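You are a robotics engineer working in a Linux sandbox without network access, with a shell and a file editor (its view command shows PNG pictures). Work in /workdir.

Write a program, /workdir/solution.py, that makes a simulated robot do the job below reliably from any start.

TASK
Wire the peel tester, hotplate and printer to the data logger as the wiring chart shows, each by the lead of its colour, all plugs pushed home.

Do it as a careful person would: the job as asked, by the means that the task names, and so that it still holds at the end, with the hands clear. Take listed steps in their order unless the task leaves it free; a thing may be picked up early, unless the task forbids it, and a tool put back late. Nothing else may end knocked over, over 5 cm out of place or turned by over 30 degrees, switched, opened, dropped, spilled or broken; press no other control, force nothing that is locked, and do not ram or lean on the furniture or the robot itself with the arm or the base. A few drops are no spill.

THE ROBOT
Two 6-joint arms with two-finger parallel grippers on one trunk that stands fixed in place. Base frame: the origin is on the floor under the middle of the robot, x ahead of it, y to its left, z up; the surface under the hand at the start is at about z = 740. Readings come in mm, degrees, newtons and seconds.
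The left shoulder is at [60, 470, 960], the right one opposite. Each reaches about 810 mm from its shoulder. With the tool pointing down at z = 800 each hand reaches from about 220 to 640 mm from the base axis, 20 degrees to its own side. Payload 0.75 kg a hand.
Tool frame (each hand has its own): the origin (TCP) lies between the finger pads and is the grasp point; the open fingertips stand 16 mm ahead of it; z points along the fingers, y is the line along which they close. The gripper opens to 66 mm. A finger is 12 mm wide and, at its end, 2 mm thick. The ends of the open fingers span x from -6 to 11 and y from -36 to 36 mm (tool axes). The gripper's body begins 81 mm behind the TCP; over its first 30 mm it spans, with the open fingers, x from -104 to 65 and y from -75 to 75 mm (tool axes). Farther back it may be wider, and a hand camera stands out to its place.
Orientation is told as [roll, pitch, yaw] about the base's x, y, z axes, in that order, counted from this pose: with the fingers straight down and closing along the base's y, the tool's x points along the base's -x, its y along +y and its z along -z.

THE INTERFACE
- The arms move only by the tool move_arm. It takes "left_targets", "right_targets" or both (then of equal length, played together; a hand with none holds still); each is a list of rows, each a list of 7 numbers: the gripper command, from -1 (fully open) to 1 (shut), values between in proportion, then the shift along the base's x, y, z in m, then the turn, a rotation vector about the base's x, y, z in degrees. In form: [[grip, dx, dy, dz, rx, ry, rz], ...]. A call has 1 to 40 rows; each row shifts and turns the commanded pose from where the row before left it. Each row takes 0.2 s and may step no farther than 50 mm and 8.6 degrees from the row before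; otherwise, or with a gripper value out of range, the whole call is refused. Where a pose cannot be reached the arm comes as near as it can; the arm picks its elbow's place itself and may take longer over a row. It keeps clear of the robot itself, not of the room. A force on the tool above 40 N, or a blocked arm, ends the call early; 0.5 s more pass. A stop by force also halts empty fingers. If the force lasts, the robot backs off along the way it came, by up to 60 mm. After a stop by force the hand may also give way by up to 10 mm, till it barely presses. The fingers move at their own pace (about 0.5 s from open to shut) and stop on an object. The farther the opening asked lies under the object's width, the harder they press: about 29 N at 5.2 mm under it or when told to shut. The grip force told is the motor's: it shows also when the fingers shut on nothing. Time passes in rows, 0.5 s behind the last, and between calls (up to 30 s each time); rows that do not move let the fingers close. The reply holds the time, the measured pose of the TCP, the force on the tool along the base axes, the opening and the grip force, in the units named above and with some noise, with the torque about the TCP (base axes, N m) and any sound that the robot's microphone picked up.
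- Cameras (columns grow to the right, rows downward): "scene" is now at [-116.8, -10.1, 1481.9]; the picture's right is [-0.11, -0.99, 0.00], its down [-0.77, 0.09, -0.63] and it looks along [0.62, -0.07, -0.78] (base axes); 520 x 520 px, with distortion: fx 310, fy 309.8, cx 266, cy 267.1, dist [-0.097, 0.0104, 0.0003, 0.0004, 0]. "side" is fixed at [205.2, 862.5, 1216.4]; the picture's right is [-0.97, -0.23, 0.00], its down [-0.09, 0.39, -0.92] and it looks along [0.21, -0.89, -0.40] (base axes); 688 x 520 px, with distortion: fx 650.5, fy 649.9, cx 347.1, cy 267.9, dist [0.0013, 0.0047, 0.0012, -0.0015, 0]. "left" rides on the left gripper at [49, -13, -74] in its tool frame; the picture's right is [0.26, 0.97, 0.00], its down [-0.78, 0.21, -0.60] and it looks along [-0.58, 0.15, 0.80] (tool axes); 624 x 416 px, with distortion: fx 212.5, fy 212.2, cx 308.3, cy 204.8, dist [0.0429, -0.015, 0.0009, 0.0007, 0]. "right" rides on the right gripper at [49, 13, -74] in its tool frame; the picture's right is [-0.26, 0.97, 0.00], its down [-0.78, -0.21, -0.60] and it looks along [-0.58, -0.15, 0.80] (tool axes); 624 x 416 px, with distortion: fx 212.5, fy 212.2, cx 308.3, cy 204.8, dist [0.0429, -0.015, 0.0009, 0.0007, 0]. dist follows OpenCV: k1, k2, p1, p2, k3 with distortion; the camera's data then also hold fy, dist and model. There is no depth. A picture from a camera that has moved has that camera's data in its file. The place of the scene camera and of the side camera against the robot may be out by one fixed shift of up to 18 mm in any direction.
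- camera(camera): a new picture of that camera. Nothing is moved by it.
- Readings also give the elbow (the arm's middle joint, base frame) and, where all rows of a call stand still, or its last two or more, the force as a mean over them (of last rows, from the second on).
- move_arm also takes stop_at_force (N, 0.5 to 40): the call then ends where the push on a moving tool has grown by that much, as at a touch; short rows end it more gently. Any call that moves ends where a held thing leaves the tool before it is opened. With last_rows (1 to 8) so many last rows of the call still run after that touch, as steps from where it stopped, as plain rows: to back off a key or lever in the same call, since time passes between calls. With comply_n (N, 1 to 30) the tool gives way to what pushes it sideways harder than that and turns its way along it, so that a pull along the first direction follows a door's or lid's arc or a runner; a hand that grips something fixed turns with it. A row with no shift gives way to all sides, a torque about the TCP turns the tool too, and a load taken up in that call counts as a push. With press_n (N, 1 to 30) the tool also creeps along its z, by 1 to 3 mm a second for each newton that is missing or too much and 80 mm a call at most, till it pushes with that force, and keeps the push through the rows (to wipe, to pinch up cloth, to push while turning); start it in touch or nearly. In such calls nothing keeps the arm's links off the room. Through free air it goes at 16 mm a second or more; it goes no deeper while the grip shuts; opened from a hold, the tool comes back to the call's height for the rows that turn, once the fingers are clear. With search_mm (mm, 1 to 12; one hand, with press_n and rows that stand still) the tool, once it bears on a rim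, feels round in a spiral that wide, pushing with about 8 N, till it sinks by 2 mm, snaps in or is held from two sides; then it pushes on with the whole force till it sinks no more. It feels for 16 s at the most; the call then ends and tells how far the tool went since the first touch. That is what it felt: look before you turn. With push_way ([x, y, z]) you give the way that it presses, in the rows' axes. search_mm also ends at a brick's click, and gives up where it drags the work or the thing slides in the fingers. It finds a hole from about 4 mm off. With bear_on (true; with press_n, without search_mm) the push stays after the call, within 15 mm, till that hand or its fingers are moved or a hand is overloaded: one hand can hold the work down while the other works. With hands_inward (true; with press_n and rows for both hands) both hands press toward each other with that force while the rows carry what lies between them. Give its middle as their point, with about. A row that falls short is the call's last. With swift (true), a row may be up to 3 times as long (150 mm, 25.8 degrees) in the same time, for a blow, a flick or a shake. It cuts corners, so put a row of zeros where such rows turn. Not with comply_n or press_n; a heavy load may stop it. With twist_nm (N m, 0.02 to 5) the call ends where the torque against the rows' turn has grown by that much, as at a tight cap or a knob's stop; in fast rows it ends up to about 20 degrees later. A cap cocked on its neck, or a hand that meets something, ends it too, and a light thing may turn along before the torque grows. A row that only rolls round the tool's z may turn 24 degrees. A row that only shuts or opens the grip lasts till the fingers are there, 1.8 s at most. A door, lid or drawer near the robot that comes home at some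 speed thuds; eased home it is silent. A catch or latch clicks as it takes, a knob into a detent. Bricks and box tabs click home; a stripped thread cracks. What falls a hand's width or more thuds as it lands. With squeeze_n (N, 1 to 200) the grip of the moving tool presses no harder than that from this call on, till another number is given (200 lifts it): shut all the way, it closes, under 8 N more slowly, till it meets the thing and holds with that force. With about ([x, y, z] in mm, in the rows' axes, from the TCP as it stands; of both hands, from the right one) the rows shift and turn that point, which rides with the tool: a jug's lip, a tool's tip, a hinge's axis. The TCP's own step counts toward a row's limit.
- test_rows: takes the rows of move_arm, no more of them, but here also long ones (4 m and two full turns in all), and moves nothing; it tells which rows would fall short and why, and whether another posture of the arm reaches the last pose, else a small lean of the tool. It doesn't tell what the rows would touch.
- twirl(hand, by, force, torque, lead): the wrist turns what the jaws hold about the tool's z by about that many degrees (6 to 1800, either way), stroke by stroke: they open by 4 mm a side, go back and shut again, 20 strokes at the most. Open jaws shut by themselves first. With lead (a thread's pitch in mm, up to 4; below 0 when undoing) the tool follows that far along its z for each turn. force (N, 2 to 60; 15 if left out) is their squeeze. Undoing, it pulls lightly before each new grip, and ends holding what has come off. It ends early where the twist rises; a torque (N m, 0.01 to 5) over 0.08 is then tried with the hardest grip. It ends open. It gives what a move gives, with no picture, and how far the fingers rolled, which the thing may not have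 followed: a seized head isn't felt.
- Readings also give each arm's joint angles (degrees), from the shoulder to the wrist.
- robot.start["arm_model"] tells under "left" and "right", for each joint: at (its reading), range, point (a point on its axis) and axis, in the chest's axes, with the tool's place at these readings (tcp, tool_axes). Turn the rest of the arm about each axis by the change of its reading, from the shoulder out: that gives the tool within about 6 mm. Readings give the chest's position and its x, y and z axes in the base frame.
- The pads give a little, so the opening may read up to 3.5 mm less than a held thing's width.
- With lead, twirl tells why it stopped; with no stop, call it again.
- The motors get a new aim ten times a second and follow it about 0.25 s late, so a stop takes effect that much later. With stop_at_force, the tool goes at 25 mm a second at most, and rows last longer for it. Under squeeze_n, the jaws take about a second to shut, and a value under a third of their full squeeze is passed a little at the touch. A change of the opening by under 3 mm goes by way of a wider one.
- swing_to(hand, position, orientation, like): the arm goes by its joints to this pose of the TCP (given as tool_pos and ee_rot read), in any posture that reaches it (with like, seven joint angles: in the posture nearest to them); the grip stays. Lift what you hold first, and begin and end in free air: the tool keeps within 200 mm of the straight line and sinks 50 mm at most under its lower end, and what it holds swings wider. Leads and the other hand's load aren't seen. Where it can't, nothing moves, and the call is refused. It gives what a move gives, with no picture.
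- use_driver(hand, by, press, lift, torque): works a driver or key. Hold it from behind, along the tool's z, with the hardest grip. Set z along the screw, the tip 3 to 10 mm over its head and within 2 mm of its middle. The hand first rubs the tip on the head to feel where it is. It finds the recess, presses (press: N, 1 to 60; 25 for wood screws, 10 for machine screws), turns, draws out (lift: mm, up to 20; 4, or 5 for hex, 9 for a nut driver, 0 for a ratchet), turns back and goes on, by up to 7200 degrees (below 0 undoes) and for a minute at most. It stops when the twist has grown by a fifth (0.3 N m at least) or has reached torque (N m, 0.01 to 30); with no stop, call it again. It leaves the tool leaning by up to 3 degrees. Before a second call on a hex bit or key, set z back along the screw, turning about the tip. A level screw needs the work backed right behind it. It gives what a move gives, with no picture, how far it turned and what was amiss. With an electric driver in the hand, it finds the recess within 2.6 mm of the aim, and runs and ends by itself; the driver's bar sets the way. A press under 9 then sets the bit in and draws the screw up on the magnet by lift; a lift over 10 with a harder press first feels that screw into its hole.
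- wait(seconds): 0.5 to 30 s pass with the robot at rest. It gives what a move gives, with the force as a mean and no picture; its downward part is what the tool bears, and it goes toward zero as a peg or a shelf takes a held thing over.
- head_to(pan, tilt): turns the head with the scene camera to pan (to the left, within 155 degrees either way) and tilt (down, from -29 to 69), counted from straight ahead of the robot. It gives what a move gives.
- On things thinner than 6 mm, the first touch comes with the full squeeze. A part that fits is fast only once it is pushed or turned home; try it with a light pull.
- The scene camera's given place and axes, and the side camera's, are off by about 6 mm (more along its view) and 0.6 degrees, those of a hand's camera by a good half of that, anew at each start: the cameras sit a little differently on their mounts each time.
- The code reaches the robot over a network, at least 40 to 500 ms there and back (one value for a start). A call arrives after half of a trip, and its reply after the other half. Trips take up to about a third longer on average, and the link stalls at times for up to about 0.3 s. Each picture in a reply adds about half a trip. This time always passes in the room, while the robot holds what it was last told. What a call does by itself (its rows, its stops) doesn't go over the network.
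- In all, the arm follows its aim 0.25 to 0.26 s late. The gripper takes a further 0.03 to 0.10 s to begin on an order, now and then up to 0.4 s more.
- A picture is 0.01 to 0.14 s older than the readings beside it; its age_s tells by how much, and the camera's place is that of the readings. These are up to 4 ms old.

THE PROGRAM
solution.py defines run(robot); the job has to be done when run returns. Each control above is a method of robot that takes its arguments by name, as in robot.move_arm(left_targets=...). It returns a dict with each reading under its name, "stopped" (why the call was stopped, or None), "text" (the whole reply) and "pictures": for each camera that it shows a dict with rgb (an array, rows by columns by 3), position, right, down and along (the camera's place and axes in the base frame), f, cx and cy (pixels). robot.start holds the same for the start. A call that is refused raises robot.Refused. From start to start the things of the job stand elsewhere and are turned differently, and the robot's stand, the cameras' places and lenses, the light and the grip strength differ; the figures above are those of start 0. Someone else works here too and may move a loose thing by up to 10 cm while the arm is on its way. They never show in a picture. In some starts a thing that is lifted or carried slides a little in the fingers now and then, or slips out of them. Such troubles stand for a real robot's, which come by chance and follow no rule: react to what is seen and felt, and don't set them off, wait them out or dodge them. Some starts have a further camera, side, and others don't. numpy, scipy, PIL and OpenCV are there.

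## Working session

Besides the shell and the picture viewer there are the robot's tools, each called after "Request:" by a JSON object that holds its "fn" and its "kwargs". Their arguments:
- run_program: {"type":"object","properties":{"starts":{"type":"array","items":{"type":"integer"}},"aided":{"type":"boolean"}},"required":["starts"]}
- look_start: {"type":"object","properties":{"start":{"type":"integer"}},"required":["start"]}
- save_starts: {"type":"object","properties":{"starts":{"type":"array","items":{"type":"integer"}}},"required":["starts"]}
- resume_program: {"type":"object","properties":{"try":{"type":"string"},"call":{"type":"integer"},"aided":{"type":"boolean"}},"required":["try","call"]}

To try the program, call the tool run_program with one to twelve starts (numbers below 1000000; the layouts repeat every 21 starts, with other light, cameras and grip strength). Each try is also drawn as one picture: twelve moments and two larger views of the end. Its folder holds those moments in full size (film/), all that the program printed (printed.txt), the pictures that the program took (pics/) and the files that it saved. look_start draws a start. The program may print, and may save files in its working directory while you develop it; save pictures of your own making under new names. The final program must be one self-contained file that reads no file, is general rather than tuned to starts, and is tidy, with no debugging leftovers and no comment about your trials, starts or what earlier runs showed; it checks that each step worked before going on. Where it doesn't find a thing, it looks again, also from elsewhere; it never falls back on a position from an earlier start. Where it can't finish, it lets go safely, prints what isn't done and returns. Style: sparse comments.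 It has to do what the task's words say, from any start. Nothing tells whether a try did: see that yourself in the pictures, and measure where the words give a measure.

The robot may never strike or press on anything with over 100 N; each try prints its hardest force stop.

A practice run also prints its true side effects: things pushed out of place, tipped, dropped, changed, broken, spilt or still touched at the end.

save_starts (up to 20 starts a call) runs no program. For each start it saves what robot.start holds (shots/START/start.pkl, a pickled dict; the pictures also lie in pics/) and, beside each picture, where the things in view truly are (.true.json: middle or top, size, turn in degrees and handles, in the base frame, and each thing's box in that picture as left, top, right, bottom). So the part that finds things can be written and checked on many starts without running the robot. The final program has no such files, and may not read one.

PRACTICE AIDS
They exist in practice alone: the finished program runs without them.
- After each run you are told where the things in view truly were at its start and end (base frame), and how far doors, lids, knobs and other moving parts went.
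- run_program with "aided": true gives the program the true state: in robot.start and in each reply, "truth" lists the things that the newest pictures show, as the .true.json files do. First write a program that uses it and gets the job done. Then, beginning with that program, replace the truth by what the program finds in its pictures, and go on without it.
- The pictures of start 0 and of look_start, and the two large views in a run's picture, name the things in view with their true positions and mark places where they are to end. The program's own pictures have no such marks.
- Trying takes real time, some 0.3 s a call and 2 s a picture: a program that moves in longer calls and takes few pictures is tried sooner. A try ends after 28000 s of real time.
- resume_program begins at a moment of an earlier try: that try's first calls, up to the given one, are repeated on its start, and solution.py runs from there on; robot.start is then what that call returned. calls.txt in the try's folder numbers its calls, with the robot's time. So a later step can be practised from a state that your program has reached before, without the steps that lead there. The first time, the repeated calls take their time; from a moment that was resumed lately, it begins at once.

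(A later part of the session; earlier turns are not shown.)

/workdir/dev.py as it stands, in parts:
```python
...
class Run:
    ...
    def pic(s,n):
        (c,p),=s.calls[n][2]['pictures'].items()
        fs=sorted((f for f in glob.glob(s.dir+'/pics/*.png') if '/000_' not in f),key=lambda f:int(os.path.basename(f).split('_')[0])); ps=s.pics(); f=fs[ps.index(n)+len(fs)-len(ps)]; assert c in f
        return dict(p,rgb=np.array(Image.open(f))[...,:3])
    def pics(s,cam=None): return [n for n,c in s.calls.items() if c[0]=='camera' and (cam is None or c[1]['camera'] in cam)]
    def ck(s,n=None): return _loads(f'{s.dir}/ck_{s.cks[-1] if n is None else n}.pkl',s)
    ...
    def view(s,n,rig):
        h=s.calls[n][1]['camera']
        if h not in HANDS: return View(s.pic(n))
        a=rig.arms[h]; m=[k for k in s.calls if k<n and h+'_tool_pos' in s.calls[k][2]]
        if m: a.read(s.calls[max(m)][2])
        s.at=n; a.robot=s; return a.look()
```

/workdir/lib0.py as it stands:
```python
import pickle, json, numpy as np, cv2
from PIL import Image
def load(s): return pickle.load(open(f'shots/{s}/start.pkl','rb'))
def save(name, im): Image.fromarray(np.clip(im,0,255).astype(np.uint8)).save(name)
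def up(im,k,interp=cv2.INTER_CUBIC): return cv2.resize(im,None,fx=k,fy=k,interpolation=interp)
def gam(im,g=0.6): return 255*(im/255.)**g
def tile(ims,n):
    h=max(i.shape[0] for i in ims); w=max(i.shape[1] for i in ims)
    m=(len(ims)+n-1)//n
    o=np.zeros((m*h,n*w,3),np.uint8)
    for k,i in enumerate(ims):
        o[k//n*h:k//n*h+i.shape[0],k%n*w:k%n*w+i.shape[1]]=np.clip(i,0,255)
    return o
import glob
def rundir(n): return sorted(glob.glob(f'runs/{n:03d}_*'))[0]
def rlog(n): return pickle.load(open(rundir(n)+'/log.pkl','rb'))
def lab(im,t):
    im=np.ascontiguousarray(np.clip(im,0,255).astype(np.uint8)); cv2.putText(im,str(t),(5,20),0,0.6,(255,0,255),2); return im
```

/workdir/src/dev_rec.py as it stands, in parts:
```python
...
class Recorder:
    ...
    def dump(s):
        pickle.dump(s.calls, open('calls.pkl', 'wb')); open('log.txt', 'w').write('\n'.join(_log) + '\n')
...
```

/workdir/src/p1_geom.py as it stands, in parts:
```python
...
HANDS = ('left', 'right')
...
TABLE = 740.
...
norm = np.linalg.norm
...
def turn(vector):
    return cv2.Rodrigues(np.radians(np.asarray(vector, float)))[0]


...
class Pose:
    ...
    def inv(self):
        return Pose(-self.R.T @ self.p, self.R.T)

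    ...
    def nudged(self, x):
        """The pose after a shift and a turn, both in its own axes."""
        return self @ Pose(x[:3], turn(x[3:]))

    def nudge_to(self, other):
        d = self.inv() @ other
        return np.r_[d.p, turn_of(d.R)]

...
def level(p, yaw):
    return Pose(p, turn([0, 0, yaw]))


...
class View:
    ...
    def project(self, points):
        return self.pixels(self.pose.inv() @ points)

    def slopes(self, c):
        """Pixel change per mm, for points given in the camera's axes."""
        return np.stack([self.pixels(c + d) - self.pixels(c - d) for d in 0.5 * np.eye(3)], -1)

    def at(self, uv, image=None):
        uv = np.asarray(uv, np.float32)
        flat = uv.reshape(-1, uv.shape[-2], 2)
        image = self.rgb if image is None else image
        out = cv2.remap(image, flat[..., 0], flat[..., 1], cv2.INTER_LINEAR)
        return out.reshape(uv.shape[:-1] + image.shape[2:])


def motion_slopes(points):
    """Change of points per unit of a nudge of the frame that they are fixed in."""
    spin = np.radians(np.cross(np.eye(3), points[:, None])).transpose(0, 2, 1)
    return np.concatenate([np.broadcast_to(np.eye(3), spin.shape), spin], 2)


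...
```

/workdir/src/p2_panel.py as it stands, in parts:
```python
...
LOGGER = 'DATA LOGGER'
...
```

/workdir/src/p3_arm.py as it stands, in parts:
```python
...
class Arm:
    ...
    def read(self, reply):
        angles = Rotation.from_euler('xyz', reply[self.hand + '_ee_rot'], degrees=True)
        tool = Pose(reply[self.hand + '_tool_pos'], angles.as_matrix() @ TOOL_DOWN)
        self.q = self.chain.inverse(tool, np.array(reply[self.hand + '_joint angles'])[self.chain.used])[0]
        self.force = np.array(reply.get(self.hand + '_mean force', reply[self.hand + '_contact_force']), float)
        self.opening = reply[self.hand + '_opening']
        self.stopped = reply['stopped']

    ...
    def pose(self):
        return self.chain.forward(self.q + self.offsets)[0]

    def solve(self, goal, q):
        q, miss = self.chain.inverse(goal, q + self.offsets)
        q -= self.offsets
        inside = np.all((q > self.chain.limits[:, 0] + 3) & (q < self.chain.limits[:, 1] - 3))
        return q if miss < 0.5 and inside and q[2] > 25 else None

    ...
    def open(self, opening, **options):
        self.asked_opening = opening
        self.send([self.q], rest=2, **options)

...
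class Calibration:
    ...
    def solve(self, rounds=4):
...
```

```bash
cd /workdir && cat src/p5_rig.py && cat e3.py e4.py
```

```text
# ---------------------------------------------------------------- the rig

class Rig:
    def __init__(self, robot):
        self.robot = robot
        self.frames = {}
        self.arms = {hand: Arm(robot, hand, self.frames) for hand in HANDS}
        self.panels = {name: Panel(name) for name in PANELS}
        self.calibration = Calibration(self.arms.values(), self.frames)

    def park(self, arm):
        here = arm.pose
        high = here.shifted(UP * max(0, TABLE + 130 - here.p[2]))
        arm.go(high, tool_pose([320, 400 * arm.side, TABLE + 210]), step=40, rest=0)

    def socket(self, label):
        name, u, _ = SOCKETS[label]
        return self.frames[name] @ Pose([0, -u, 0])

    def sight(self, view, reaches=(6, 2), spread=(6, 6, 6, 2, 2, 2)):
        """Feeds the known panels in this view to the calibration."""
        total = 0
        for name, frame in list(self.frames.items()):
            frame, information, count = track_panel(view, self.panels[name], frame, reaches, spread)
            if count >= 4:
                note('  sight', name, count, self.frames[name].nudge_to(frame))  #dbg
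                self.calibration.add(view, name, frame, information)
                total += count
        if total:
            self.calibration.solve(2)
            view.arm.place(view)
        return total

    def discover(self, view, name, guess, *search):
        panel = self.panels[name]
        score, frame = search_panel(view, panel, guess, *search)
        if score < 0.5:
            return False
        frame, information, count = track_panel(view, panel, frame, (8, 4, 2), [20, 20, 20, 6, 6, 6])
        note('  discover', name, score, count, len(panel.patches), frame.p, turn_of(frame.R))  #dbg
        if count < 0.7 * len(panel.patches):
            return False
        self.calibration.add(view, name, frame, information)
        self.calibration.solve()
        view.arm.place(view)
        return True

    def aim(self, arm, target, distance, yaw, tilt, lean=0.):
        """The tool's pose from which target shows beside the fingers, at that distance from the camera."""
        R = tool_pose(target, yaw, tilt, lean).R
        return Pose(target - R @ (arm.mount.p + distance * np.array([-0.2, -0.05 * arm.side, 0.98])), R)

    def visit(self, arm, pose, step=40.):
        if arm.plan([pose]) is None:
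            return None
        arm.go(pose, step=step, rest=2)
        return arm.look()

    def find_logger(self, arm):
        for x, y, yaw in ((370, 60, 0), (430, 60, 0), (370, 150, 0), (370, 0, -15), (310, 60, 0)):
            view = self.visit(arm, tool_pose([x, y * arm.side, TABLE + 150], yaw * arm.side, 60))
            if view is None:
                continue
            if LOGGER in self.frames:
                guess, depths, yaws = self.frames[LOGGER], (-15, 0, 15), (-5, 0, 5)
            else:
                guess, depths, yaws = level([x, 0, TABLE + SOCKET_HEIGHT], 0), np.arange(40, 250, 16), range(-15, 16, 6)
            if self.discover(view, LOGGER, guess, 160, depths, (-5, 0, 5), yaws):
                return
        raise Trouble('the data logger was not found')

    def survey(self, arm):
        """Finds the instruments on this arm's side and calibrates the arm on them."""
        self.find_logger(arm)
        side = arm.side
        for along, distance, yaw, tilt, lean in ((20, 170, -10, 58, 0), (60, 170, 15, 45, 20), (60, 190, -30, 40, -10),
                                                 (190, 180, 0, 58, 0), (290, 180, 10, 58, 0), (380, 180, 20, 58, 0),
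                                                 (300, 200, 35, 40, 0), (260, 200, -30, 40, 10)):
            row = self.frames[LOGGER]
            pose = self.aim(arm, row @ [0, along * side, 0], distance, heading(row.R[:, 0]) + yaw * side, tilt, lean * side)
            view = self.visit(arm, pose)
            note('survey', arm.hand, along, view is not None)  #dbg
            if view is None:
                continue
            self.sight(view, (10, 4, 2), (10, 10, 10, 4, 4, 4))
            for name in PANELS:
                if name not in self.frames and along > 150:
                    self.discover(view, name, self.frames[LOGGER] @ Pose([0, along * side, 0]), 110,
                                  (-28, -14, 0, 14, 28), (0,), (-6, 0, 6))
        self.park(arm)
def truth(robot, name, near):
    T=[t for t in robot.truth if t['name']==name+' plug']
    t=min(T,key=lambda t:norm(np.array(t['centre'])-near)); return np.array(t['centre'],float), t['yaw']+90, t['tilt']
def extra(r): return [l for l in r['text'].split('\n') if not l.startswith(('left_','right_','chest','head','clock','left joints','right joints'))]
def main(robot, rig):
    a=rig.arms['left']; s=rig.socket('LOAD'); hold=rig.hold@Pose([-4.3-26+26,0,0]); way=s.R[:,0]
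    tip=rig.hold@Pose([21.7,-0.85,0.25])
    at=lambda: (s.inv()@a.pose@tip).p
    for dy,dz in ((0,0),(1.2,0),(-1.2,0),(0,1.2),(0,-1.2),(2.2,0),(-2.2,0),(0,2.2),(0,-2.2),(3.2,0),(0,3.2),(0,0)):
        goal=s@Pose([-4,dy,dz])@tip.inv(); E=[]
        for k in range(3):
            e=a.line_up(goal,way); E.append(e)
            if k and norm(e[1:])<0.3: break
        note('try',dy,dz,*E)
        a.glide(5*way); p1=at(); f1=a.force
        r=a.glide(6*way); 
        note('   ',p1,f1,at(),a.force,extra(r)); v=a.look(); note('   ',truth(robot,'red',s.p))
        if (dy,dz)==(0,0) and robot.n>120: break
        a.glide(-24*way,6)
    checkpoint(rig)
    for k in range(9):
        r=a.glide(2.5*way); v=a.look(); note(at(),a.force,a.opening,extra(r),truth(robot,'red',s.p))
        if a.force[0]<-30: break
    for k in range(14):
        r=a.glide(-2.5*way); note(at(),a.force,extra(r))
    a.look(); note(truth(robot,'red',s.p))
def truth(robot, name, near):
    T=[t for t in robot.truth if t['name']==name+' plug']
    t=min(T,key=lambda t:norm(np.array(t['centre'])-near)); return np.array(t['centre'],float), t['yaw']+90, t['tilt']
def extra(r): return [l for l in r['text'].split('\n') if not l.startswith(('left_','right_','chest','head','clock','left joints','right joints'))]
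def main(robot, rig):
    a=rig.arms['left']; s=rig.socket('LOAD'); hold=rig.hold@Pose([-4.3-26+26,0,0]); way=s.R[:,0]
    tip=rig.hold@Pose([21.7,-0.85,0.25])
    at=lambda: (s.inv()@a.pose@tip).p
    tip=tip@Pose([2.3,-0.2,0])
    for rep in range(3):
        e=a.line_up(s@Pose([-20,0,0])@tip.inv(),way); note('line',e)
        for x in (-15,-10,-6,-3):
            p=at(); a.glide(s.R@([x,0,0]-p)); note(at(),a.force)
    checkpoint(rig)
    F=0
    for k in range(14):
        p=at(); dF=0 if k==0 else np.clip(short,-2,4)
        F+=dF
        r=a.glide(s.R@np.r_[2.5-(short if k else 0),-p[1:]*.5], dF*way); short=p[0]+2.5-at()[0]
        v=a.look(); note(F,at(),turn_of((s.inv()@a.pose@tip).R),a.force,extra(r),truth(robot,'red',s.p))
        if F>24: break
    r=a.glide(-short*way,-F*way); note(at(),a.force,extra(r))
    checkpoint(rig)
    for k in range(9):
        r=a.glide(0*way,-3*way); note(at(),a.force,extra(r))
        if at()[0]<8: break
    a.look(); note(truth(robot,'red',s.p))
```

```bash
cd /workdir && cat e1.py e2.py && ls runs runs/010* | head -60 && cat runs/010*/log.txt | cut -c1-220 | head -70
```

```text
def main(robot, rig=None):
    rig = Rig(robot)
    for a in rig.arms.values(): rig.park(a)
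    robot.camera(camera='scene')
    for a in rig.arms.values(): rig.survey(a)
    rig.calibration.solve()
    for a in rig.arms.values(): note(a.offsets, a.given_mount.nudge_to(a.mount), a.mount.p)
    for n, f in rig.frames.items(): note(n, f.p, heading(f.R[:, 0]))
    note(np.round(rig.calibration.misfits), rig.calibration.spread)
    for a in rig.arms.values():
        a.go(tool_pose([480, 400 * a.side, 1000], 35 * a.side, 75))
        for o in (66, 48, 34, 24, 12, 0, 66):
            a.open(o); v = a.look(); note(a.hand, o, a.opening)
        rig.park(a)
    robot.camera(camera='scene')
    checkpoint(rig)
def truth(robot, name, near):
    T=[t for t in robot.truth if t['name']==name+' plug']
    t=min(T,key=lambda t:norm(np.array(t['centre'])-near)); return np.array(t['centre'],float), t['yaw']+90, t['tilt']
def main(robot, rig):
    L, R = rig.arms['left'], rig.arms['right']
    for a in (L,R): a.frames=rig.frames
    a=L; p=np.array([444,401,746.]); h=93; d=turn([0,0,h])[:,0]
    g=tool_pose(p-4*d+UP*11.7, h, 15)
    a.asked_opening=30
    a.go(g.shifted(UP*60)); a.go(g.shifted(UP*25)); a.look(); a.go(g, within=0.7); note('grasp', a.pose.nudge_to(g), a.force); a.look()
    a.open(0); note(a.opening); a.look(); hold=a.pose.inv()@level(p,h)
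    a.go(a.pose.shifted(UP*30)); a.look(); robot.camera(camera='scene')
    s=rig.socket('LOAD')
    a.go(s@Pose([-26-25,0,0])@hold.inv(), step=20, within=0.7); v=a.look(); rig.sight(v); note(truth(robot,'red',s.p), (a.pose@hold).p, s.p)
    robot.camera(camera='scene'); robot.camera(camera='side')
    a.go(s@Pose([-26-6,0,0])@hold.inv(), step=5, within=0.4); v=a.look(); rig.sight(v); note(truth(robot,'red',s.p), (a.pose@hold).p, s.p)
    rig.hold=hold
    checkpoint(rig)
    for k in range(12):
        goal=s@Pose([-26-3+3*k,0,0])@hold.inv()
        r=a.follow(a.plan([goal],3), firm=True); v=a.look()
        note(k, (s.inv()@a.pose@hold).p, turn_of((s.inv()@a.pose@hold).R), a.force, a.slack, truth(robot,'red',s.p), a.stopped, [l for l in r['text'].split('\n') if not l.startswith(('left_','right_','chest','head','clock'))])
        if a.stopped or a.force[0]<-22: break
    robot.camera(camera='side')
runs:
003_start0
004_start0
005_start0
005_start21
006_start1
006_start17
007_start1
008_start1
009_start1
010_start1

runs/010_start1:
calls.pkl
calls.txt
ck_111.pkl
ck_140.pkl
film
film.png
log.txt
pics
printed.txt
solution.py
[97] line [-1.55 -0.65 -1.36]
[98] [-15.97 -0.16  0.05] [-4.8 1.3 0.6]
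[99] [-9.43 0.32 -1.41] [-4.1 1.6 0.2]
[100] [-7.3 -0.2 -0.42] [-4.2 1.2 0.5]
[101] [-2.15 0.61 -0.02] [-3.8 1.9 0.2]
[102] line [ 1.16 -0.97 0.66]
[103] [-15.  -1.24 -0.03] [-5.  1.6 0.3]
[104] [-9.75 1.11 0.61] [-3.4 1.8 1.1]
[105] [-6.23 -0.38 -0.3 ] [-3.8 1.2 0.9]
[106] [-2.78 -0.97 0.16] [-3.5 0.9 0.2]
[107] line [-0.37 0.6 -0.91]
[108] [-15.33  0.18 -0.8 ] [-3.2 1.  1.1]
[109] [-9.28 -0.57 -0.31] [-3.8 1.7 0.7]
[110] [-5.64 0.23 -0.01] [-3.2 1.2 0.4]
[111] [-3.42 -0.26 0.18] [-4.3 1.2 0.2]
[111] checkpoint 
[113] 0 [-1.3 -0.54 0.57] [-0.06 0.18 0.4 ] [-4.1 1.  0.9] [] (array([508., 329., 776.]), 1.0, 90)
[115] 0.38 [ 1.81 0.01 -0.08] [-0.05 0.27 0.4 ] [-5.1 0.8 3.7] [] (array([511., 330., 776.]), 1.0, 90)
[117] -0.23 [3.11 0.14 0.06] [-0.05 0.37 0.41] [-5.8 2.9 2.6] [] (array([512., 330., 776.]), 1.0, 90)
[119] 0.97 [ 4.7  0.02 -0.02] [0.04 0.48 0.53] [-7.7 2.5 4.1] [] (array([514., 330., 776.]), 1.0, 90)
[121] 1.88 [7.42 0.21 0.08] [0.05 0.47 0.43] [-7.5 2.5 4.1] [] (array([516., 330., 776.]), 1.0, 90)
[123] 1.65 [ 8.3 -0.01 -0.06] [0.13 0.68 0.55] [-10.5  2.9  6.4] [] (array([518., 330., 776.]), 1.0, 90)
[125] 3.28 [9.12 0.22 0.01] [0.04 0.57 0.63] [-9.9 1.3 5.2] [] (array([518., 330., 776.]), 1.0, 90)
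[127] 4.96 [ 9.8  0.05 -0.26] [0.13 0.68 0.65] [-14.9  4.3  6.4] [] (array([519., 330., 776.]), 1.0, 90)
[129] 6.77 [10.72 0.07 -0.21] [0.24 0.59 0.48] [-12.2  3.6  3.9] [] (array([520., 330., 776.]), 1.0, 90)
[131] 8.36 [13.36 0.1 -0.15] [0.26 0.48 0.28] [-12.1  2.2  2.2] ['heard: snap'] (array([522., 330., 776.]), 1.0, 90)
[133] 8.22 [14.13 -0.04 -0.19] [0.44 0.69 0.13] [-16.1  4.5  4.5] [] (array([523., 330., 776.]), 1.0, 90)
[135] 9.95 [14.21 -0.02 -0.35] [0.44 0.79 0.13] [-21.1  5.  7.1] [] (array([523., 330., 776.]), 1.0, 90)
[137] 12.36 [14.21 -0.12 -0.35] [0.44 0.79 0.13] [-21.1  5.  5.9] [] (array([523., 330., 776.]), 1.0, 90)
[139] 14.86 [14.31 -0.13 -0.45] [0.44 0.79 0.13] [-23.4  5.3  6.8] [] (array([523., 330., 776.]), 1.0, 90)
[140] [14.13 0.16 -0.49] [-6.1 1.3 8.6] []
[140] checkpoint 
[141] [14.14 0.18 -0.52] [-4.2 -0.2 8.5] []
[142] [14.04 0.28 -0.47] [-1.8 0.7 7.7] []
[143] [13.94 0.28 -0.47] [-0.2 0.4 8.2] []
[144] [13.93 0.35 -0.48] [ 2.8 -0.2 8.9] []
[145] [13.85 0.37 -0.51] [ 6.9 -1.6 9.5] []
[146] [13.76 0.45 -0.58] [ 9.8 -2.1 8. ] []
[147] [13.24 0.53 -0.75] [ 9.8 -2.  8.4] []
[148] [12.92 0.54 -1.01] [11.7 -1.5 7.4] []
[149] [11.9  0.74 -1.21] [12.9 -2.7 8.5] []
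[150] (array([521., 330., 775.]), 0.0, 92)
[150] wall 58.69 in calls 57.62
```

```bash
cd /workdir && ls shots/1 shots/1/pics && python3 -c "
import json
d=json.load(open('shots/1/pics/000_scene.true.json')) if __import__('os').path.exists('shots/1/pics/000_scene.true.json') else None
import glob
if d is None: d=json.load(open(glob.glob('shots/1/**/*scene*.true.json',recursive=True)[0]))
for t in (d if isinstance(d,list) else d['things']): print(t)
" | cut -c1-330
```

```text
shots/1:
pics
start.pkl

shots/1/pics:
000_left.json
000_left.png
000_left.true.json
000_right.json
000_right.png
000_right.true.json
000_scene.json
000_scene.png
000_scene.true.json
000_side.json
000_side.png
000_side.true.json
{'name': 'red lead', 'centre': [470.0, 255.0, 744.0], 'corners': [[445.0, 377.0, 746.0], [447.0, 156.0, 743.0], [500.0, 159.0, 742.0], [485.0, 380.0, 746.0]], 'top_z': 747.0, 'box': [160, 250, 225, 271]}
{'name': 'red plug', 'centre': [444.0, 401.0, 746.0], 'size': [12.0, 12.0, 52.0], 'yaw': 3.0, 'tilt': 90, 'foot_top_z': [740.0, 752.0], 'box': [146, 264, 160, 268]}
{'name': 'red plug', 'centre': [484.0, 404.0, 746.0], 'size': [12.0, 12.0, 52.0], 'yaw': 3.0, 'tilt': 90, 'foot_top_z': [740.0, 752.0], 'box': [149, 256, 162, 260]}
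{'name': 'blue lead', 'centre': [286.0, -138.0, 742.0], 'corners': [[264.0, -26.0, 742.0], [272.0, -265.0, 746.0], [312.0, -263.0, 746.0], [294.0, -21.0, 742.0]], 'top_z': 746.0, 'box': [270, 298, 350, 315]}
{'name': 'blue plug', 'centre': [273.0, -289.0, 746.0], 'size': [12.0, 12.0, 52.0], 'yaw': -177.0, 'tilt': 90, 'foot_top_z': [740.0, 752.0], 'box': [349, 307, 365, 312]}
{'name': 'blue plug', 'centre': [313.0, -287.0, 746.0], 'size': [12.0, 12.0, 52.0], 'yaw': -177.0, 'tilt': 90, 'foot_top_z': [740.0, 752.0], 'box': [347, 296, 361, 301]}
{'name': 'black lead', 'centre': [398.0, 169.0, 743.0], 'corners': [[321.0, 82.0, 744.0], [346.0, 66.0, 742.0], [482.0, 266.0, 746.0], [447.0, 287.0, 746.0]], 'top_z': 746.0, 'box': [185, 258, 246, 298]}
{'name': 'black plug', 'centre': [457.0, 306.0, 746.0], 'size': [13.0, 13.0, 48.0], 'yaw': -29.0, 'tilt': 90, 'foot_top_z': [740.0, 753.0], 'box': [175, 260, 185, 266]}
{'name': 'black plug', 'centre': [492.0, 285.0, 746.0], 'size': [13.0, 13.0, 48.0], 'yaw': -28.0, 'tilt': 90, 'foot_top_z': [740.0, 753.0], 'box': [182, 253, 192, 259]}
{'name': 'yellow lead', 'centre': [369.0, 207.0, 744.0], 'corners': [[340.0, 331.0, 746.0], [364.0, 91.0, 745.0], [393.0, 96.0, 747.0], [380.0, 335.0, 746.0]], 'top_z': 747.0, 'box': [166, 276, 240, 292]}
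{'name': 'yellow plug', 'centre': [339.0, 355.0, 746.0], 'size': [12.0, 12.0, 52.0], 'yaw': 4.0, 'tilt': 90, 'foot_top_z': [740.0, 752.0], 'box': [151, 289, 166, 294]}
{'name': 'yellow plug', 'centre': [378.0, 359.0, 746.0], 'size': [12.0, 12.0, 52.0], 'yaw': 4.0, 'tilt': 90, 'foot_top_z': [740.0, 752.0], 'box': [153, 279, 167, 284]}
{'name': 'orange lead', 'centre': [484.0, -212.0, 742.0], 'corners': [[466.0, -100.0, 742.0], [465.0, -333.0, 746.0], [504.0, -342.0, 746.0], [494.0, -99.0, 742.0]], 'top_z': 746.0, 'box': [291, 252, 358, 266]}
{'name': 'orange plug', 'centre': [460.0, -354.0, 746.0], 'size': [13.0, 13.0, 48.0], 'yaw': 167.0, 'tilt': 90, 'foot_top_z': [740.0, 753.0], 'box': [358, 260, 372, 265]}
{'name': 'orange plug', 'centre': [499.0, -363.0, 746.0], 'size': [13.0, 13.0, 48.0], 'yaw': 167.0, 'tilt': 90, 'foot_top_z': [740.0, 753.0], 'box': [358, 252, 372, 257]}
{'name': 'green lead', 'centre': [350.0, -131.0, 742.0], 'corners': [[320.0, -20.0, 742.0], [347.0, -259.0, 746.0], [386.0, -254.0, 746.0], [349.0, -16.0, 742.0]], 'top_z': 746.0, 'box': [268, 280, 344, 300]}
```

```bash
cd /workdir && cat > t3.py <<'E'
exec(open('dev.py').read())
r=Run('007'); print(r.pics())
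ims=[lab(r.pic(n)['rgb'],n) for n in (73,76,79,83,87,98)]
save('v/a.png',tile(ims,2))
for n in (73,87,98):
    print([ (t['name'],t['centre'],t['size'],t['yaw']) for t in r.calls[n][2]['truth'] if 'plug' in t['name']])
E
python3 t3.py
```

```text
[73, 76, 79, 83, 87, 90, 93, 98, 101, 104, 108, 112]
[('red plug', [444.0, 401.0, 746.0], [12.0, 12.0, 52.0], 3.0), ('red plug', [484.0, 404.0, 746.0], [12.0, 12.0, 52.0], 3.0), ('blue plug', [273.0, -289.0, 746.0], [12.0, 12.0, 52.0], -177.0), ('blue plug', [313.0, -287.0, 746.0], [12.0, 12.0, 52.0], -177.0), ('black plug', [457.0, 306.0, 746.0], [13.0, 13.0, 48.0], -29.0), ('black plug', [492.0, 285.0, 746.0], [13.0, 13.0, 48.0], -28.0), ('yellow plug', [339.0, 355.0, 746.0], [12.0, 12.0, 52.0], 4.0), ('yellow plug', [378.0, 359.0, 746.0], [12.0, 12.0, 52.0], 4.0), ('orange plug', [460.0, -354.0, 746.0], [13.0, 13.0, 48.0], 167.0), ('orange plug', [499.0, -363.0, 746.0], [13.0, 13.0, 48.0], 167.0)]
[('red plug', [444.0, 401.0, 746.0], [12.0, 12.0, 52.0], 3.0), ('red plug', [484.0, 404.0, 746.0], [12.0, 12.0, 52.0], 3.0), ('blue plug', [273.0, -289.0, 746.0], [12.0, 12.0, 52.0], -177.0), ('blue plug', [313.0, -287.0, 746.0], [12.0, 12.0, 52.0], -177.0), ('black plug', [457.0, 306.0, 746.0], [13.0, 13.0, 48.0], -29.0), ('black plug', [492.0, 285.0, 746.0], [13.0, 13.0, 48.0], -28.0), ('yellow plug', [339.0, 355.0, 746.0], [12.0, 12.0, 52.0], 4.0), ('yellow plug', [378.0, 359.0, 746.0], [12.0, 12.0, 52.0], 4.0), ('orange plug', [460.0, -354.0, 746.0], [13.0, 13.0, 48.0], 167.0), ('orange plug', [499.0, -363.0, 746.0], [13.0, 13.0, 48.0], 167.0)]
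[('red plug', [444.0, 401.0, 746.0], [12.0, 12.0, 52.0], 3.0), ('red plug', [484.0, 404.0, 746.0], [12.0, 12.0, 52.0], 3.0), ('blue plug', [273.0, -289.0, 746.0], [12.0, 12.0, 52.0], -177.0), ('blue plug', [313.0, -287.0, 746.0], [12.0, 12.0, 52.0], -177.0), ('black plug', [457.0, 306.0, 746.0], [13.0, 13.0, 48.0], -29.0), ('black plug', [492.0, 285.0, 746.0], [13.0, 13.0, 48.0], -28.0), ('yellow plug', [339.0, 355.0, 746.0], [12.0, 12.0, 52.0], 4.0), ('yellow plug', [378.0, 359.0, 746.0], [12.0, 12.0, 52.0], 4.0), ('orange plug', [460.0, -354.0, 746.0], [13.0, 13.0, 48.0], 167.0), ('orange plug', [499.0, -363.0, 746.0], [13.0, 13.0, 48.0], 167.0)]
```

View /workdir/v/a.png

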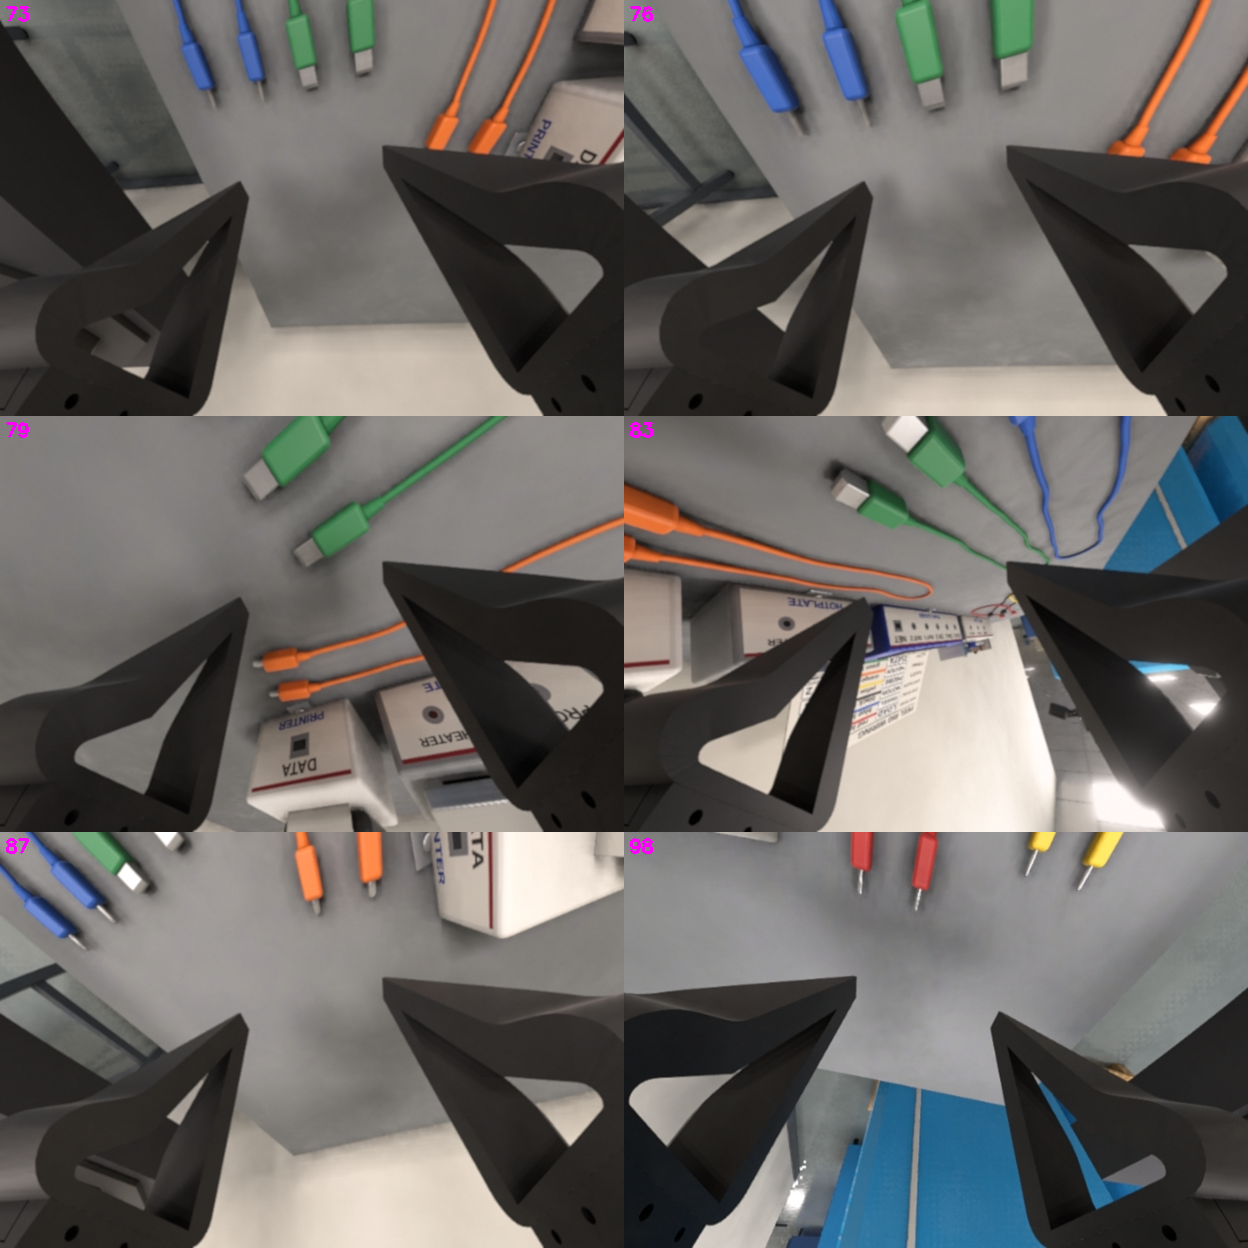

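```bash
cd /workdir && cat > t3.py <<'E'
exec(open('dev.py').read())
ims=[]
for s in (0,2,3,5,8,11,13,16,19,22,24,25):
    st=load(s); im=st['pictures']['scene']['rgb'][190:370,100:420]
    ims.append(lab(up(im,1.3),s))
save('v/a.png',tile(ims,3))
E
python3 t3.py
```

```text
(no output)
```

View /workdir/v/a.png

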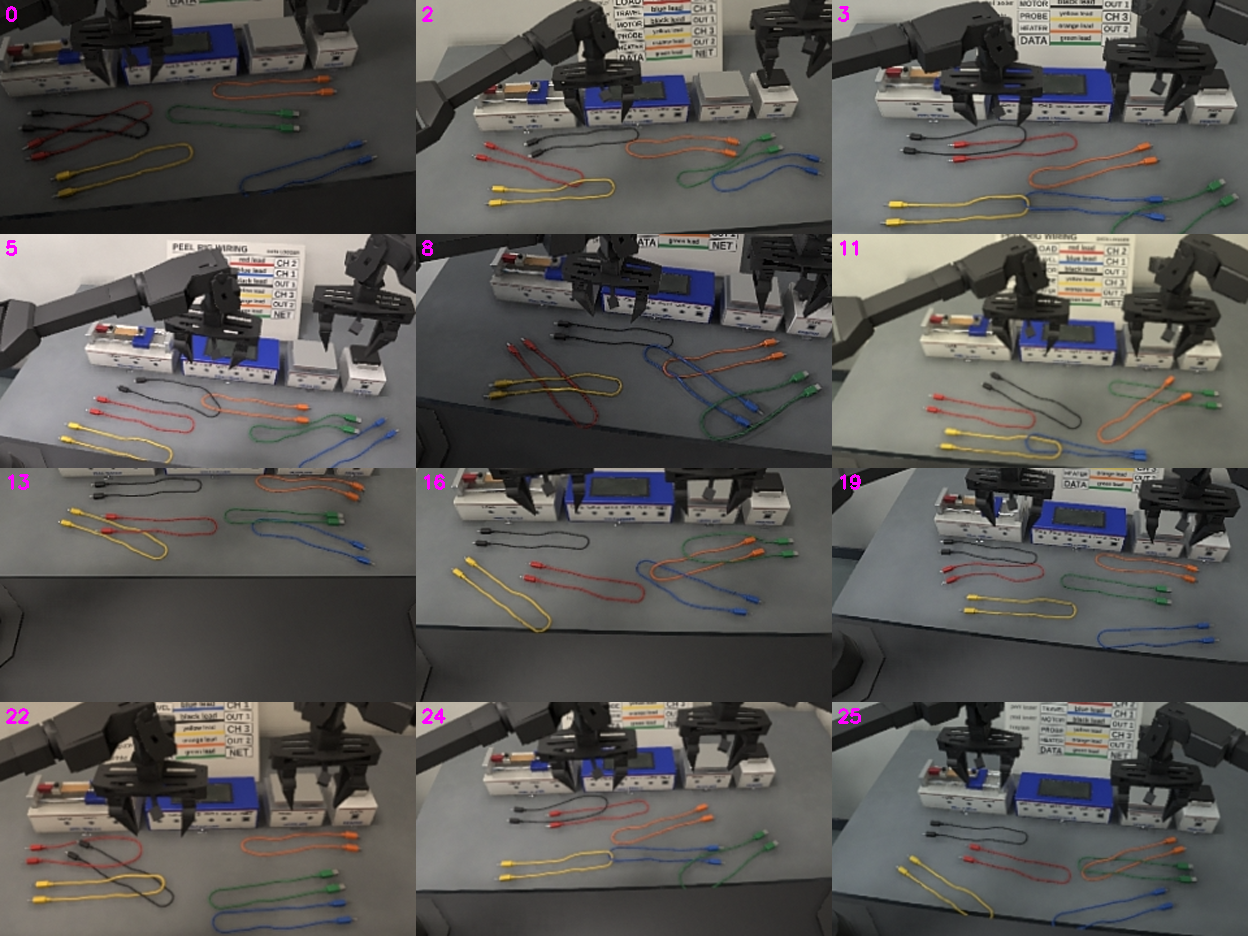

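```bash
cd /workdir && cat > t3.py <<'E'
exec(open('dev.py').read())
r=Run('008'); p=r.pics('left'); print(p)
r2=Run('010'); p2=r2.pics('left'); print(p2)
ims=[lab(up(r.pic(n)['rgb'][20:270,220:420],2),n) for n in p[:4]]+[lab(up(r2.pic(n)['rgb'][20:270,220:420],2),n) for n in (p2[0],p2[11])]
save('v/a.png',tile(ims,3))
E
python3 t3.py
```

```text
[73, 77, 79, 81, 88, 96, 98, 100, 102, 104, 106, 108, 110, 112]
[113, 115, 117, 119, 121, 123, 125, 127, 129, 131, 133, 135, 137, 139, 150]
```

View /workdir/v/a.png

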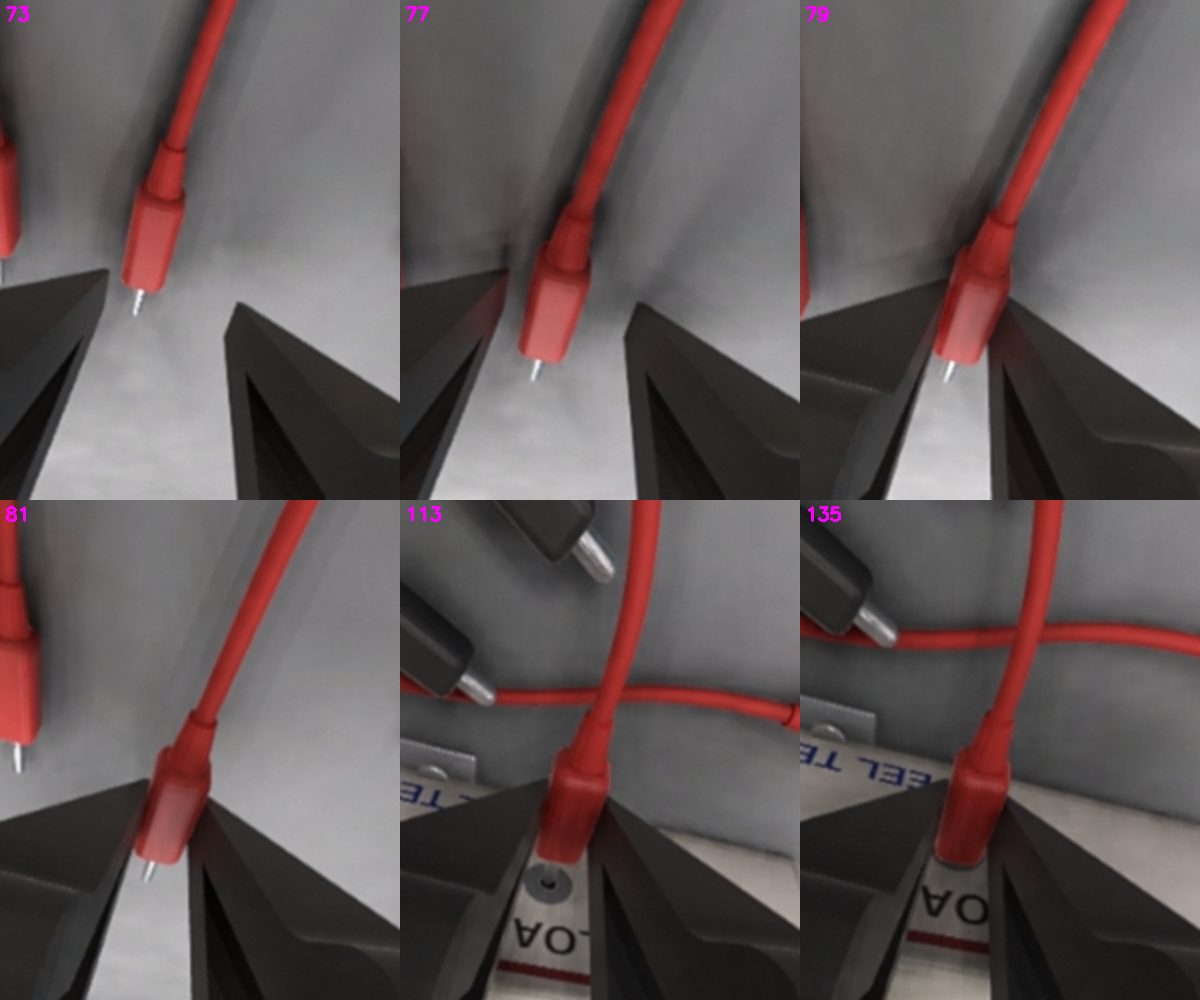

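```bash
cd /workdir && cat > src/p4_plug.py <<'E'

# ---------------------------------------------------------------- plugs

# A plug's frame: origin in the middle of its body, x toward its tip.
# Half sizes of the body and of the tip, then the length and the two radii of the strain relief.
SHAPES = {'jack': ((13, 6, 6), (7, 1.75, 1.75), (12, 4.3, 3.2)),
          'barrel': ((13, 6.5, 6.5), (5, 2.75, 2.75), (12, 4.3, 3.2)),
          'net': ((13, 8, 6), (6.5, 6, 4), (12, 4.3, 3.2))}
HUES = {'red': (-22, 10), 'orange': (11, 34), 'yellow': (35, 75), 'green': (105, 175), 'blue': (-165, -115), 'black': None}
CORNERS = np.array(list(itertools.product((1, -1), repeat=3)), float)
ROUNDING = 2.


def plug_parts(kind):
    """Point clouds of the body, the strain relief and the tip."""
    body, tip, (length, wide, thin) = SHAPES[kind]
    ball = np.array([p for p in itertools.product((0, 0.5, 1), repeat=3) if max(p) == 1])
    ball /= norm(ball, axis=1)[:, None]
    ring = np.array([turn([a, 0, 0])[:, 1] for a in range(0, 360, 20)])
    return ((CORNERS[:, None] * (np.array(body) + ROUNDING * (ball - 1))).reshape(-1, 3),
            np.r_[ring * wide - [body[0], 0, 0], ring * thin - [body[0] + length, 0, 0]],
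            CORNERS * tip + [body[0] + tip[0], 0, 0])


def table_grid(row, step, height=0.):
    """Points over the table in front of the instruments."""
    x, y = np.meshgrid(np.arange(-340, 20, step), np.arange(-680, 680, step), indexing='ij')
    return row @ np.stack([x, y, np.full(x.shape, TABLE + height - row.p[2])], -1)


def balanced(view, row):
    """The picture in units of the table's grey."""
    uv = view.project(table_grid(row, 6)[10:-5])
    seen = view.at(uv)[view.at(uv, view.free) > 0.99]
    if len(seen) < 100:
        seen = view.rgb[view.free > 0]
    return view.rgb / (np.median(seen, axis=0) + 1).astype(np.float32)


def tint(rgb, colour):
    """How strongly each pixel shows the colour, from 0 to about 1."""
    light = rgb.max(-1)
    if colour == 'black':
        ground = cv2.medianBlur(np.clip(100 * light, 0, 255).astype(np.uint8), 3)
        ground = cv2.morphologyEx(ground, cv2.MORPH_CLOSE, np.ones((45, 45), np.uint8)) / 100
        return np.clip(1.5 * (1 - light / np.clip(ground, 0.35, 1.1)), 0, 1.5).astype(np.float32)
    r, g, b = np.moveaxis(rgb, -1, 0)
    x, y = r - (g + b) / 2, 0.866 * (g - b)
    hue, (low, high) = np.degrees(np.arctan2(y, x)), HUES[colour]
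    inside = np.clip(np.minimum(hue - low, high - hue) / 5 + 0.5, 0, 1)
    return (inside * np.hypot(x, y) / (0.45 * light + 0.2)).astype(np.float32)


def outline(view, frame, kind):
    """Points of the plug that lie on its outline in this view, their pixels and the outward normals."""
    to_camera = view.pose.inv() @ frame
    parts = plug_parts(kind)
    flat = [view.pixels(to_camera @ part).astype(np.float32) for part in parts]
    rims = [cv2.convexHull(uv, returnPoints=False).ravel() for uv in flat]
    tip_in_front = to_camera.inv().p[0] > 0
    found = []
    for k, others in ((0, (1, 2) if tip_in_front else (1,)), (1, (0,))):
        loop = np.r_[rims[k], rims[k][0]]
        run = np.r_[0, np.cumsum(norm(np.diff(flat[k][loop], axis=0), axis=1))]
        spots = np.arange(0, run[-1], max(1., run[-1] / 110))
        points = np.array([np.interp(spots, run, axis) for axis in parts[k][loop].T]).T
        uv = view.pixels(to_camera @ points)
        along = np.roll(uv, -1, 0) - np.roll(uv, 1, 0)
        normals = along[:, ::-1] * [1, -1] / (norm(along, axis=1)[:, None] + 1e-9)
        keep = np.ones(len(uv), bool) if k == 0 else points[:, 0] > parts[1][:, 0].min() + 1
        for other in others:
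            keep &= [cv2.pointPolygonTest(flat[other][rims[other]], tuple(p), True) < -1.5 for p in uv]
        found.append((points[keep], uv[keep], normals[keep]))
    return [np.concatenate(x) for x in zip(*found)]


def edges(view, frame, kind, reach):
    """Looks for the plug's edge across its outline. Gives points, normals, edge pixels and the share found."""
    points, uv, normals = outline(view, frame, kind)
    if len(points) < 20:
        return points[:0], normals[:0], uv[:0], 0.
    steps = np.arange(-reach - 2.5, reach + 2.6, 0.5)
    lines = uv[:, None] + steps[:, None] * normals[:, None]
    profile = view.at(lines, view.signal)
    fall = (profile[:, :-2] - profile[:, 2:])[:, 3:-3]
    contrast = profile[:, :-8] - profile[:, 8:]
    share = np.minimum(1, contrast / (profile[:, :-8] + 0.05) / 0.6)
    offsets = steps[4:-4]
    best = 1 + (fall * share * (1 - 0.5 * (offsets / reach) ** 2))[:, 1:-1].argmax(1)
    rows = np.arange(len(best))
    before, peak, after = (fall[rows, best + k] for k in (-1, 0, 1))
    offset = offsets[best] + 0.25 * np.clip((after - before) / np.maximum(2 * peak - before - after, 1e-3), -1, 1)
    pixels = uv + offset[:, None] * normals
    free = view.at(pixels, view.free) > 0.99
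    good = free & (contrast[rows, best] > 0.2) & (peak >= np.maximum(before, after))
    expected = max((view.at(uv, view.free) > 0.99).sum(), 0.5 * len(uv))
    return points[good], normals[good], pixels[good], (good & (np.abs(offset) < 1)).sum() / expected


def fit_plug(view, frame, kind, spread, reaches=(8, 5, 3, 2, 2), guess=None):
    """Moves frame onto the plug's outline. Gives it, its information matrix and the share of outline that fits."""
    guess, stiffness, information = guess or frame, np.diag(1 / np.square(spread)), np.zeros((6, 6))
    for reach in reaches:
        points, normals, pixels, _ = edges(view, frame, kind, reach)
        if len(points) < 12:
            return frame, information, 0.
        for scale in (reach, reach / 2, reach / 3):
            to_camera = view.pose.inv() @ frame
            c = to_camera @ points
            miss = ((pixels - view.pixels(c)) * normals).sum(1)
            J = (normals[:, None] @ view.slopes(c) @ to_camera.R @ motion_slopes(points))[:, 0]
            JW = J.T / (1 + (miss / scale) ** 2) ** 2 / 0.8 ** 2
            information = JW @ J
            frame = frame.nudged(np.linalg.solve(information + stiffness, JW @ miss + stiffness @ frame.nudge_to(guess)))
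    return frame, information, edges(view, frame, kind, 2)[3]
E
cat > t4.py <<'E'
exec(open('dev.py').read())
rig=Run('006_start1').ck(70)
for a in rig.arms.values(): a.frames=rig.frames
row=rig.frames[LOGGER]
KIND={'red':'jack','blue':'jack','yellow':'jack','black':'barrel','orange':'barrel','green':'net'}
def draw(v,f,kind,k=5,half=45):
    pts,uv,n=outline(v,f,kind); c=np.rint(v.project(f.p)).astype(int)
    M=np.array([[k,0,k*(half-c[0])+k/2-.5],[0,k,k*(half-c[1])+k/2-.5]],float)
    im=cv2.warpAffine(v.rgb,M,(2*half*k,2*half*k),flags=cv2.INTER_CUBIC); im=np.clip(im,0,255).astype(np.uint8)
    for p in uv: cv2.circle(im,tuple(np.rint(M@np.r_[p,1]).astype(int).tolist()),1,(0,255,255),-1)
    for p in edges(v,f,kind,2)[2]: cv2.circle(im,tuple(np.rint(M@np.r_[p,1]).astype(int).tolist()),1,(255,0,255),-1)
    for p in v.project(f@plug_parts(kind)[2]): cv2.circle(im,tuple(np.rint(M@np.r_[p,1]).astype(int).tolist()),1,(0,255,0),-1)
    return im
r=Run('007'); S=[]
T=[t for t in json.load(open('shots/1/pics/000_scene.true.json')) if 'plug' in t['name']] if isinstance(json.load(open('shots/1/pics/000_scene.true.json')),list) else [t for t in json.load(open('shots/1/pics/000_scene.true.json'))['things'] if 'plug' in t['name']]
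for n in r.pics(HANDS):
    v0=r.view(n,rig); rgb=balanced(v0,row)
    for t in T:
        col=t['name'].split()[0]; kind=KIND[col]
        h=t['yaw']+90
        if np.sin(np.radians(h))*t['centre'][1]<0: h+=180
        f=level(t['centre'],h); f.p[2]=TABLE+SHAPES[kind][0][2]
        if norm(f.p-v0.pose.p)>190 or not v0.at(v0.project(f.p[None]),v0.free)[0]>.9: continue
        import copy; v=copy.copy(v0); v.signal=tint(rgb,col)
        g,I,sh=fit_plug(v,f,kind,[8,8,.5,1,1,10],(14,10,6,4,2,2))
        print(n,col,round(norm(f.p-v0.pose.p)),f.nudge_to(g),round(sh,2))
        S.append((n,col,kind,v,g,sh))
pickle.dump([(n,col,kind,{k:x for k,x in v.__dict__.items() if k!='arm' and not isinstance(x,Pose)},(v.pose.p,v.pose.R),(g.p,g.R),sh) for n,col,kind,v,g,sh in S],open('plugviews.pkl','wb'))
sel=[]
for col in KIND:
    sel+=sorted([s for s in S if s[1]==col],key=lambda s:norm(s[4].p-s[3].pose.p))[:2]
save('v/a.png',tile([lab(draw(v,g,kind,3,50),n) for n,col,kind,v,g,sh in sel],4))
E
python3 t4.py
```

```text
76 blue 149 [-0.06  1.73 -0.2  -0.15 -0.22 -0.38] 0.53
76 blue 130 [ 0.58  0.79 -0.68 -1.51 -0.35 -1.  ] 0.57
79 orange 175 [ 3.31 -0.94  0.21  0.01 -0.11 -0.07] 0.72
83 orange 165 [ 3.2  -0.82 -0.46 -0.45 -0.4   0.76] 0.74
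87 orange 183 [ 3.6   1.17  0.16 -0.09  0.17  1.42] 0.52
87 orange 187 [ 4.36  0.71  0.15 -0.95  0.12 -0.54] 0.85
90 orange 120 [4.   0.47 0.57 0.02 0.08 0.44] 0.63
93 orange 128 [ 1.73  0.58 -0.77 -0.13 -0.11 -0.28] 0.75
93 orange 159 [ 3.53 -0.34  0.15 -0.07  0.24 -0.1 ] 0.72
98 red 183 [-3.86 -3.56  0.08  0.93  0.02 -0.12] 0.83
98 red 188 [-4.89 -3.44 -0.06 -0.86  0.07  1.41] 0.58
101 red 121 [-3.87 -3.61  0.05  0.59 -0.02  0.75] 0.62
101 red 128 [-4.76 -3.5  -0.04 -0.25  0.09  2.67] 0.24
101 yellow 165 [-3.91 -3.36 -0.09  0.08 -0.02 -1.2 ] 0.26
104 red 121 [-3.77 -3.51 -0.03  0.09 -0.19  0.44] 0.61
104 red 128 [-5.1  -3.53  0.07 -0.08  0.11 -0.  ] 0.68
108 red 124 [-4.98 -4.22 -0.42 -0.27 -0.68 -0.28] 0.48
108 red 143 [-5.39 -4.16 -0.18 -0.06 -0.27 -0.41] 0.51
112 red 129 [-4.87 -3.94 -0.56  0.65  0.12  0.64] 0.65
112 red 120 [-5.68 -4.04 -0.18  0.28  0.05  0.1 ] 0.72
112 yellow 187 [-3.96 -2.3  -0.06 -0.12 -0.02  1.56] 0.46
112 yellow 155 [-3.66 -2.88 -0.86 -0.59  0.02  0.2 ] 0.57
```

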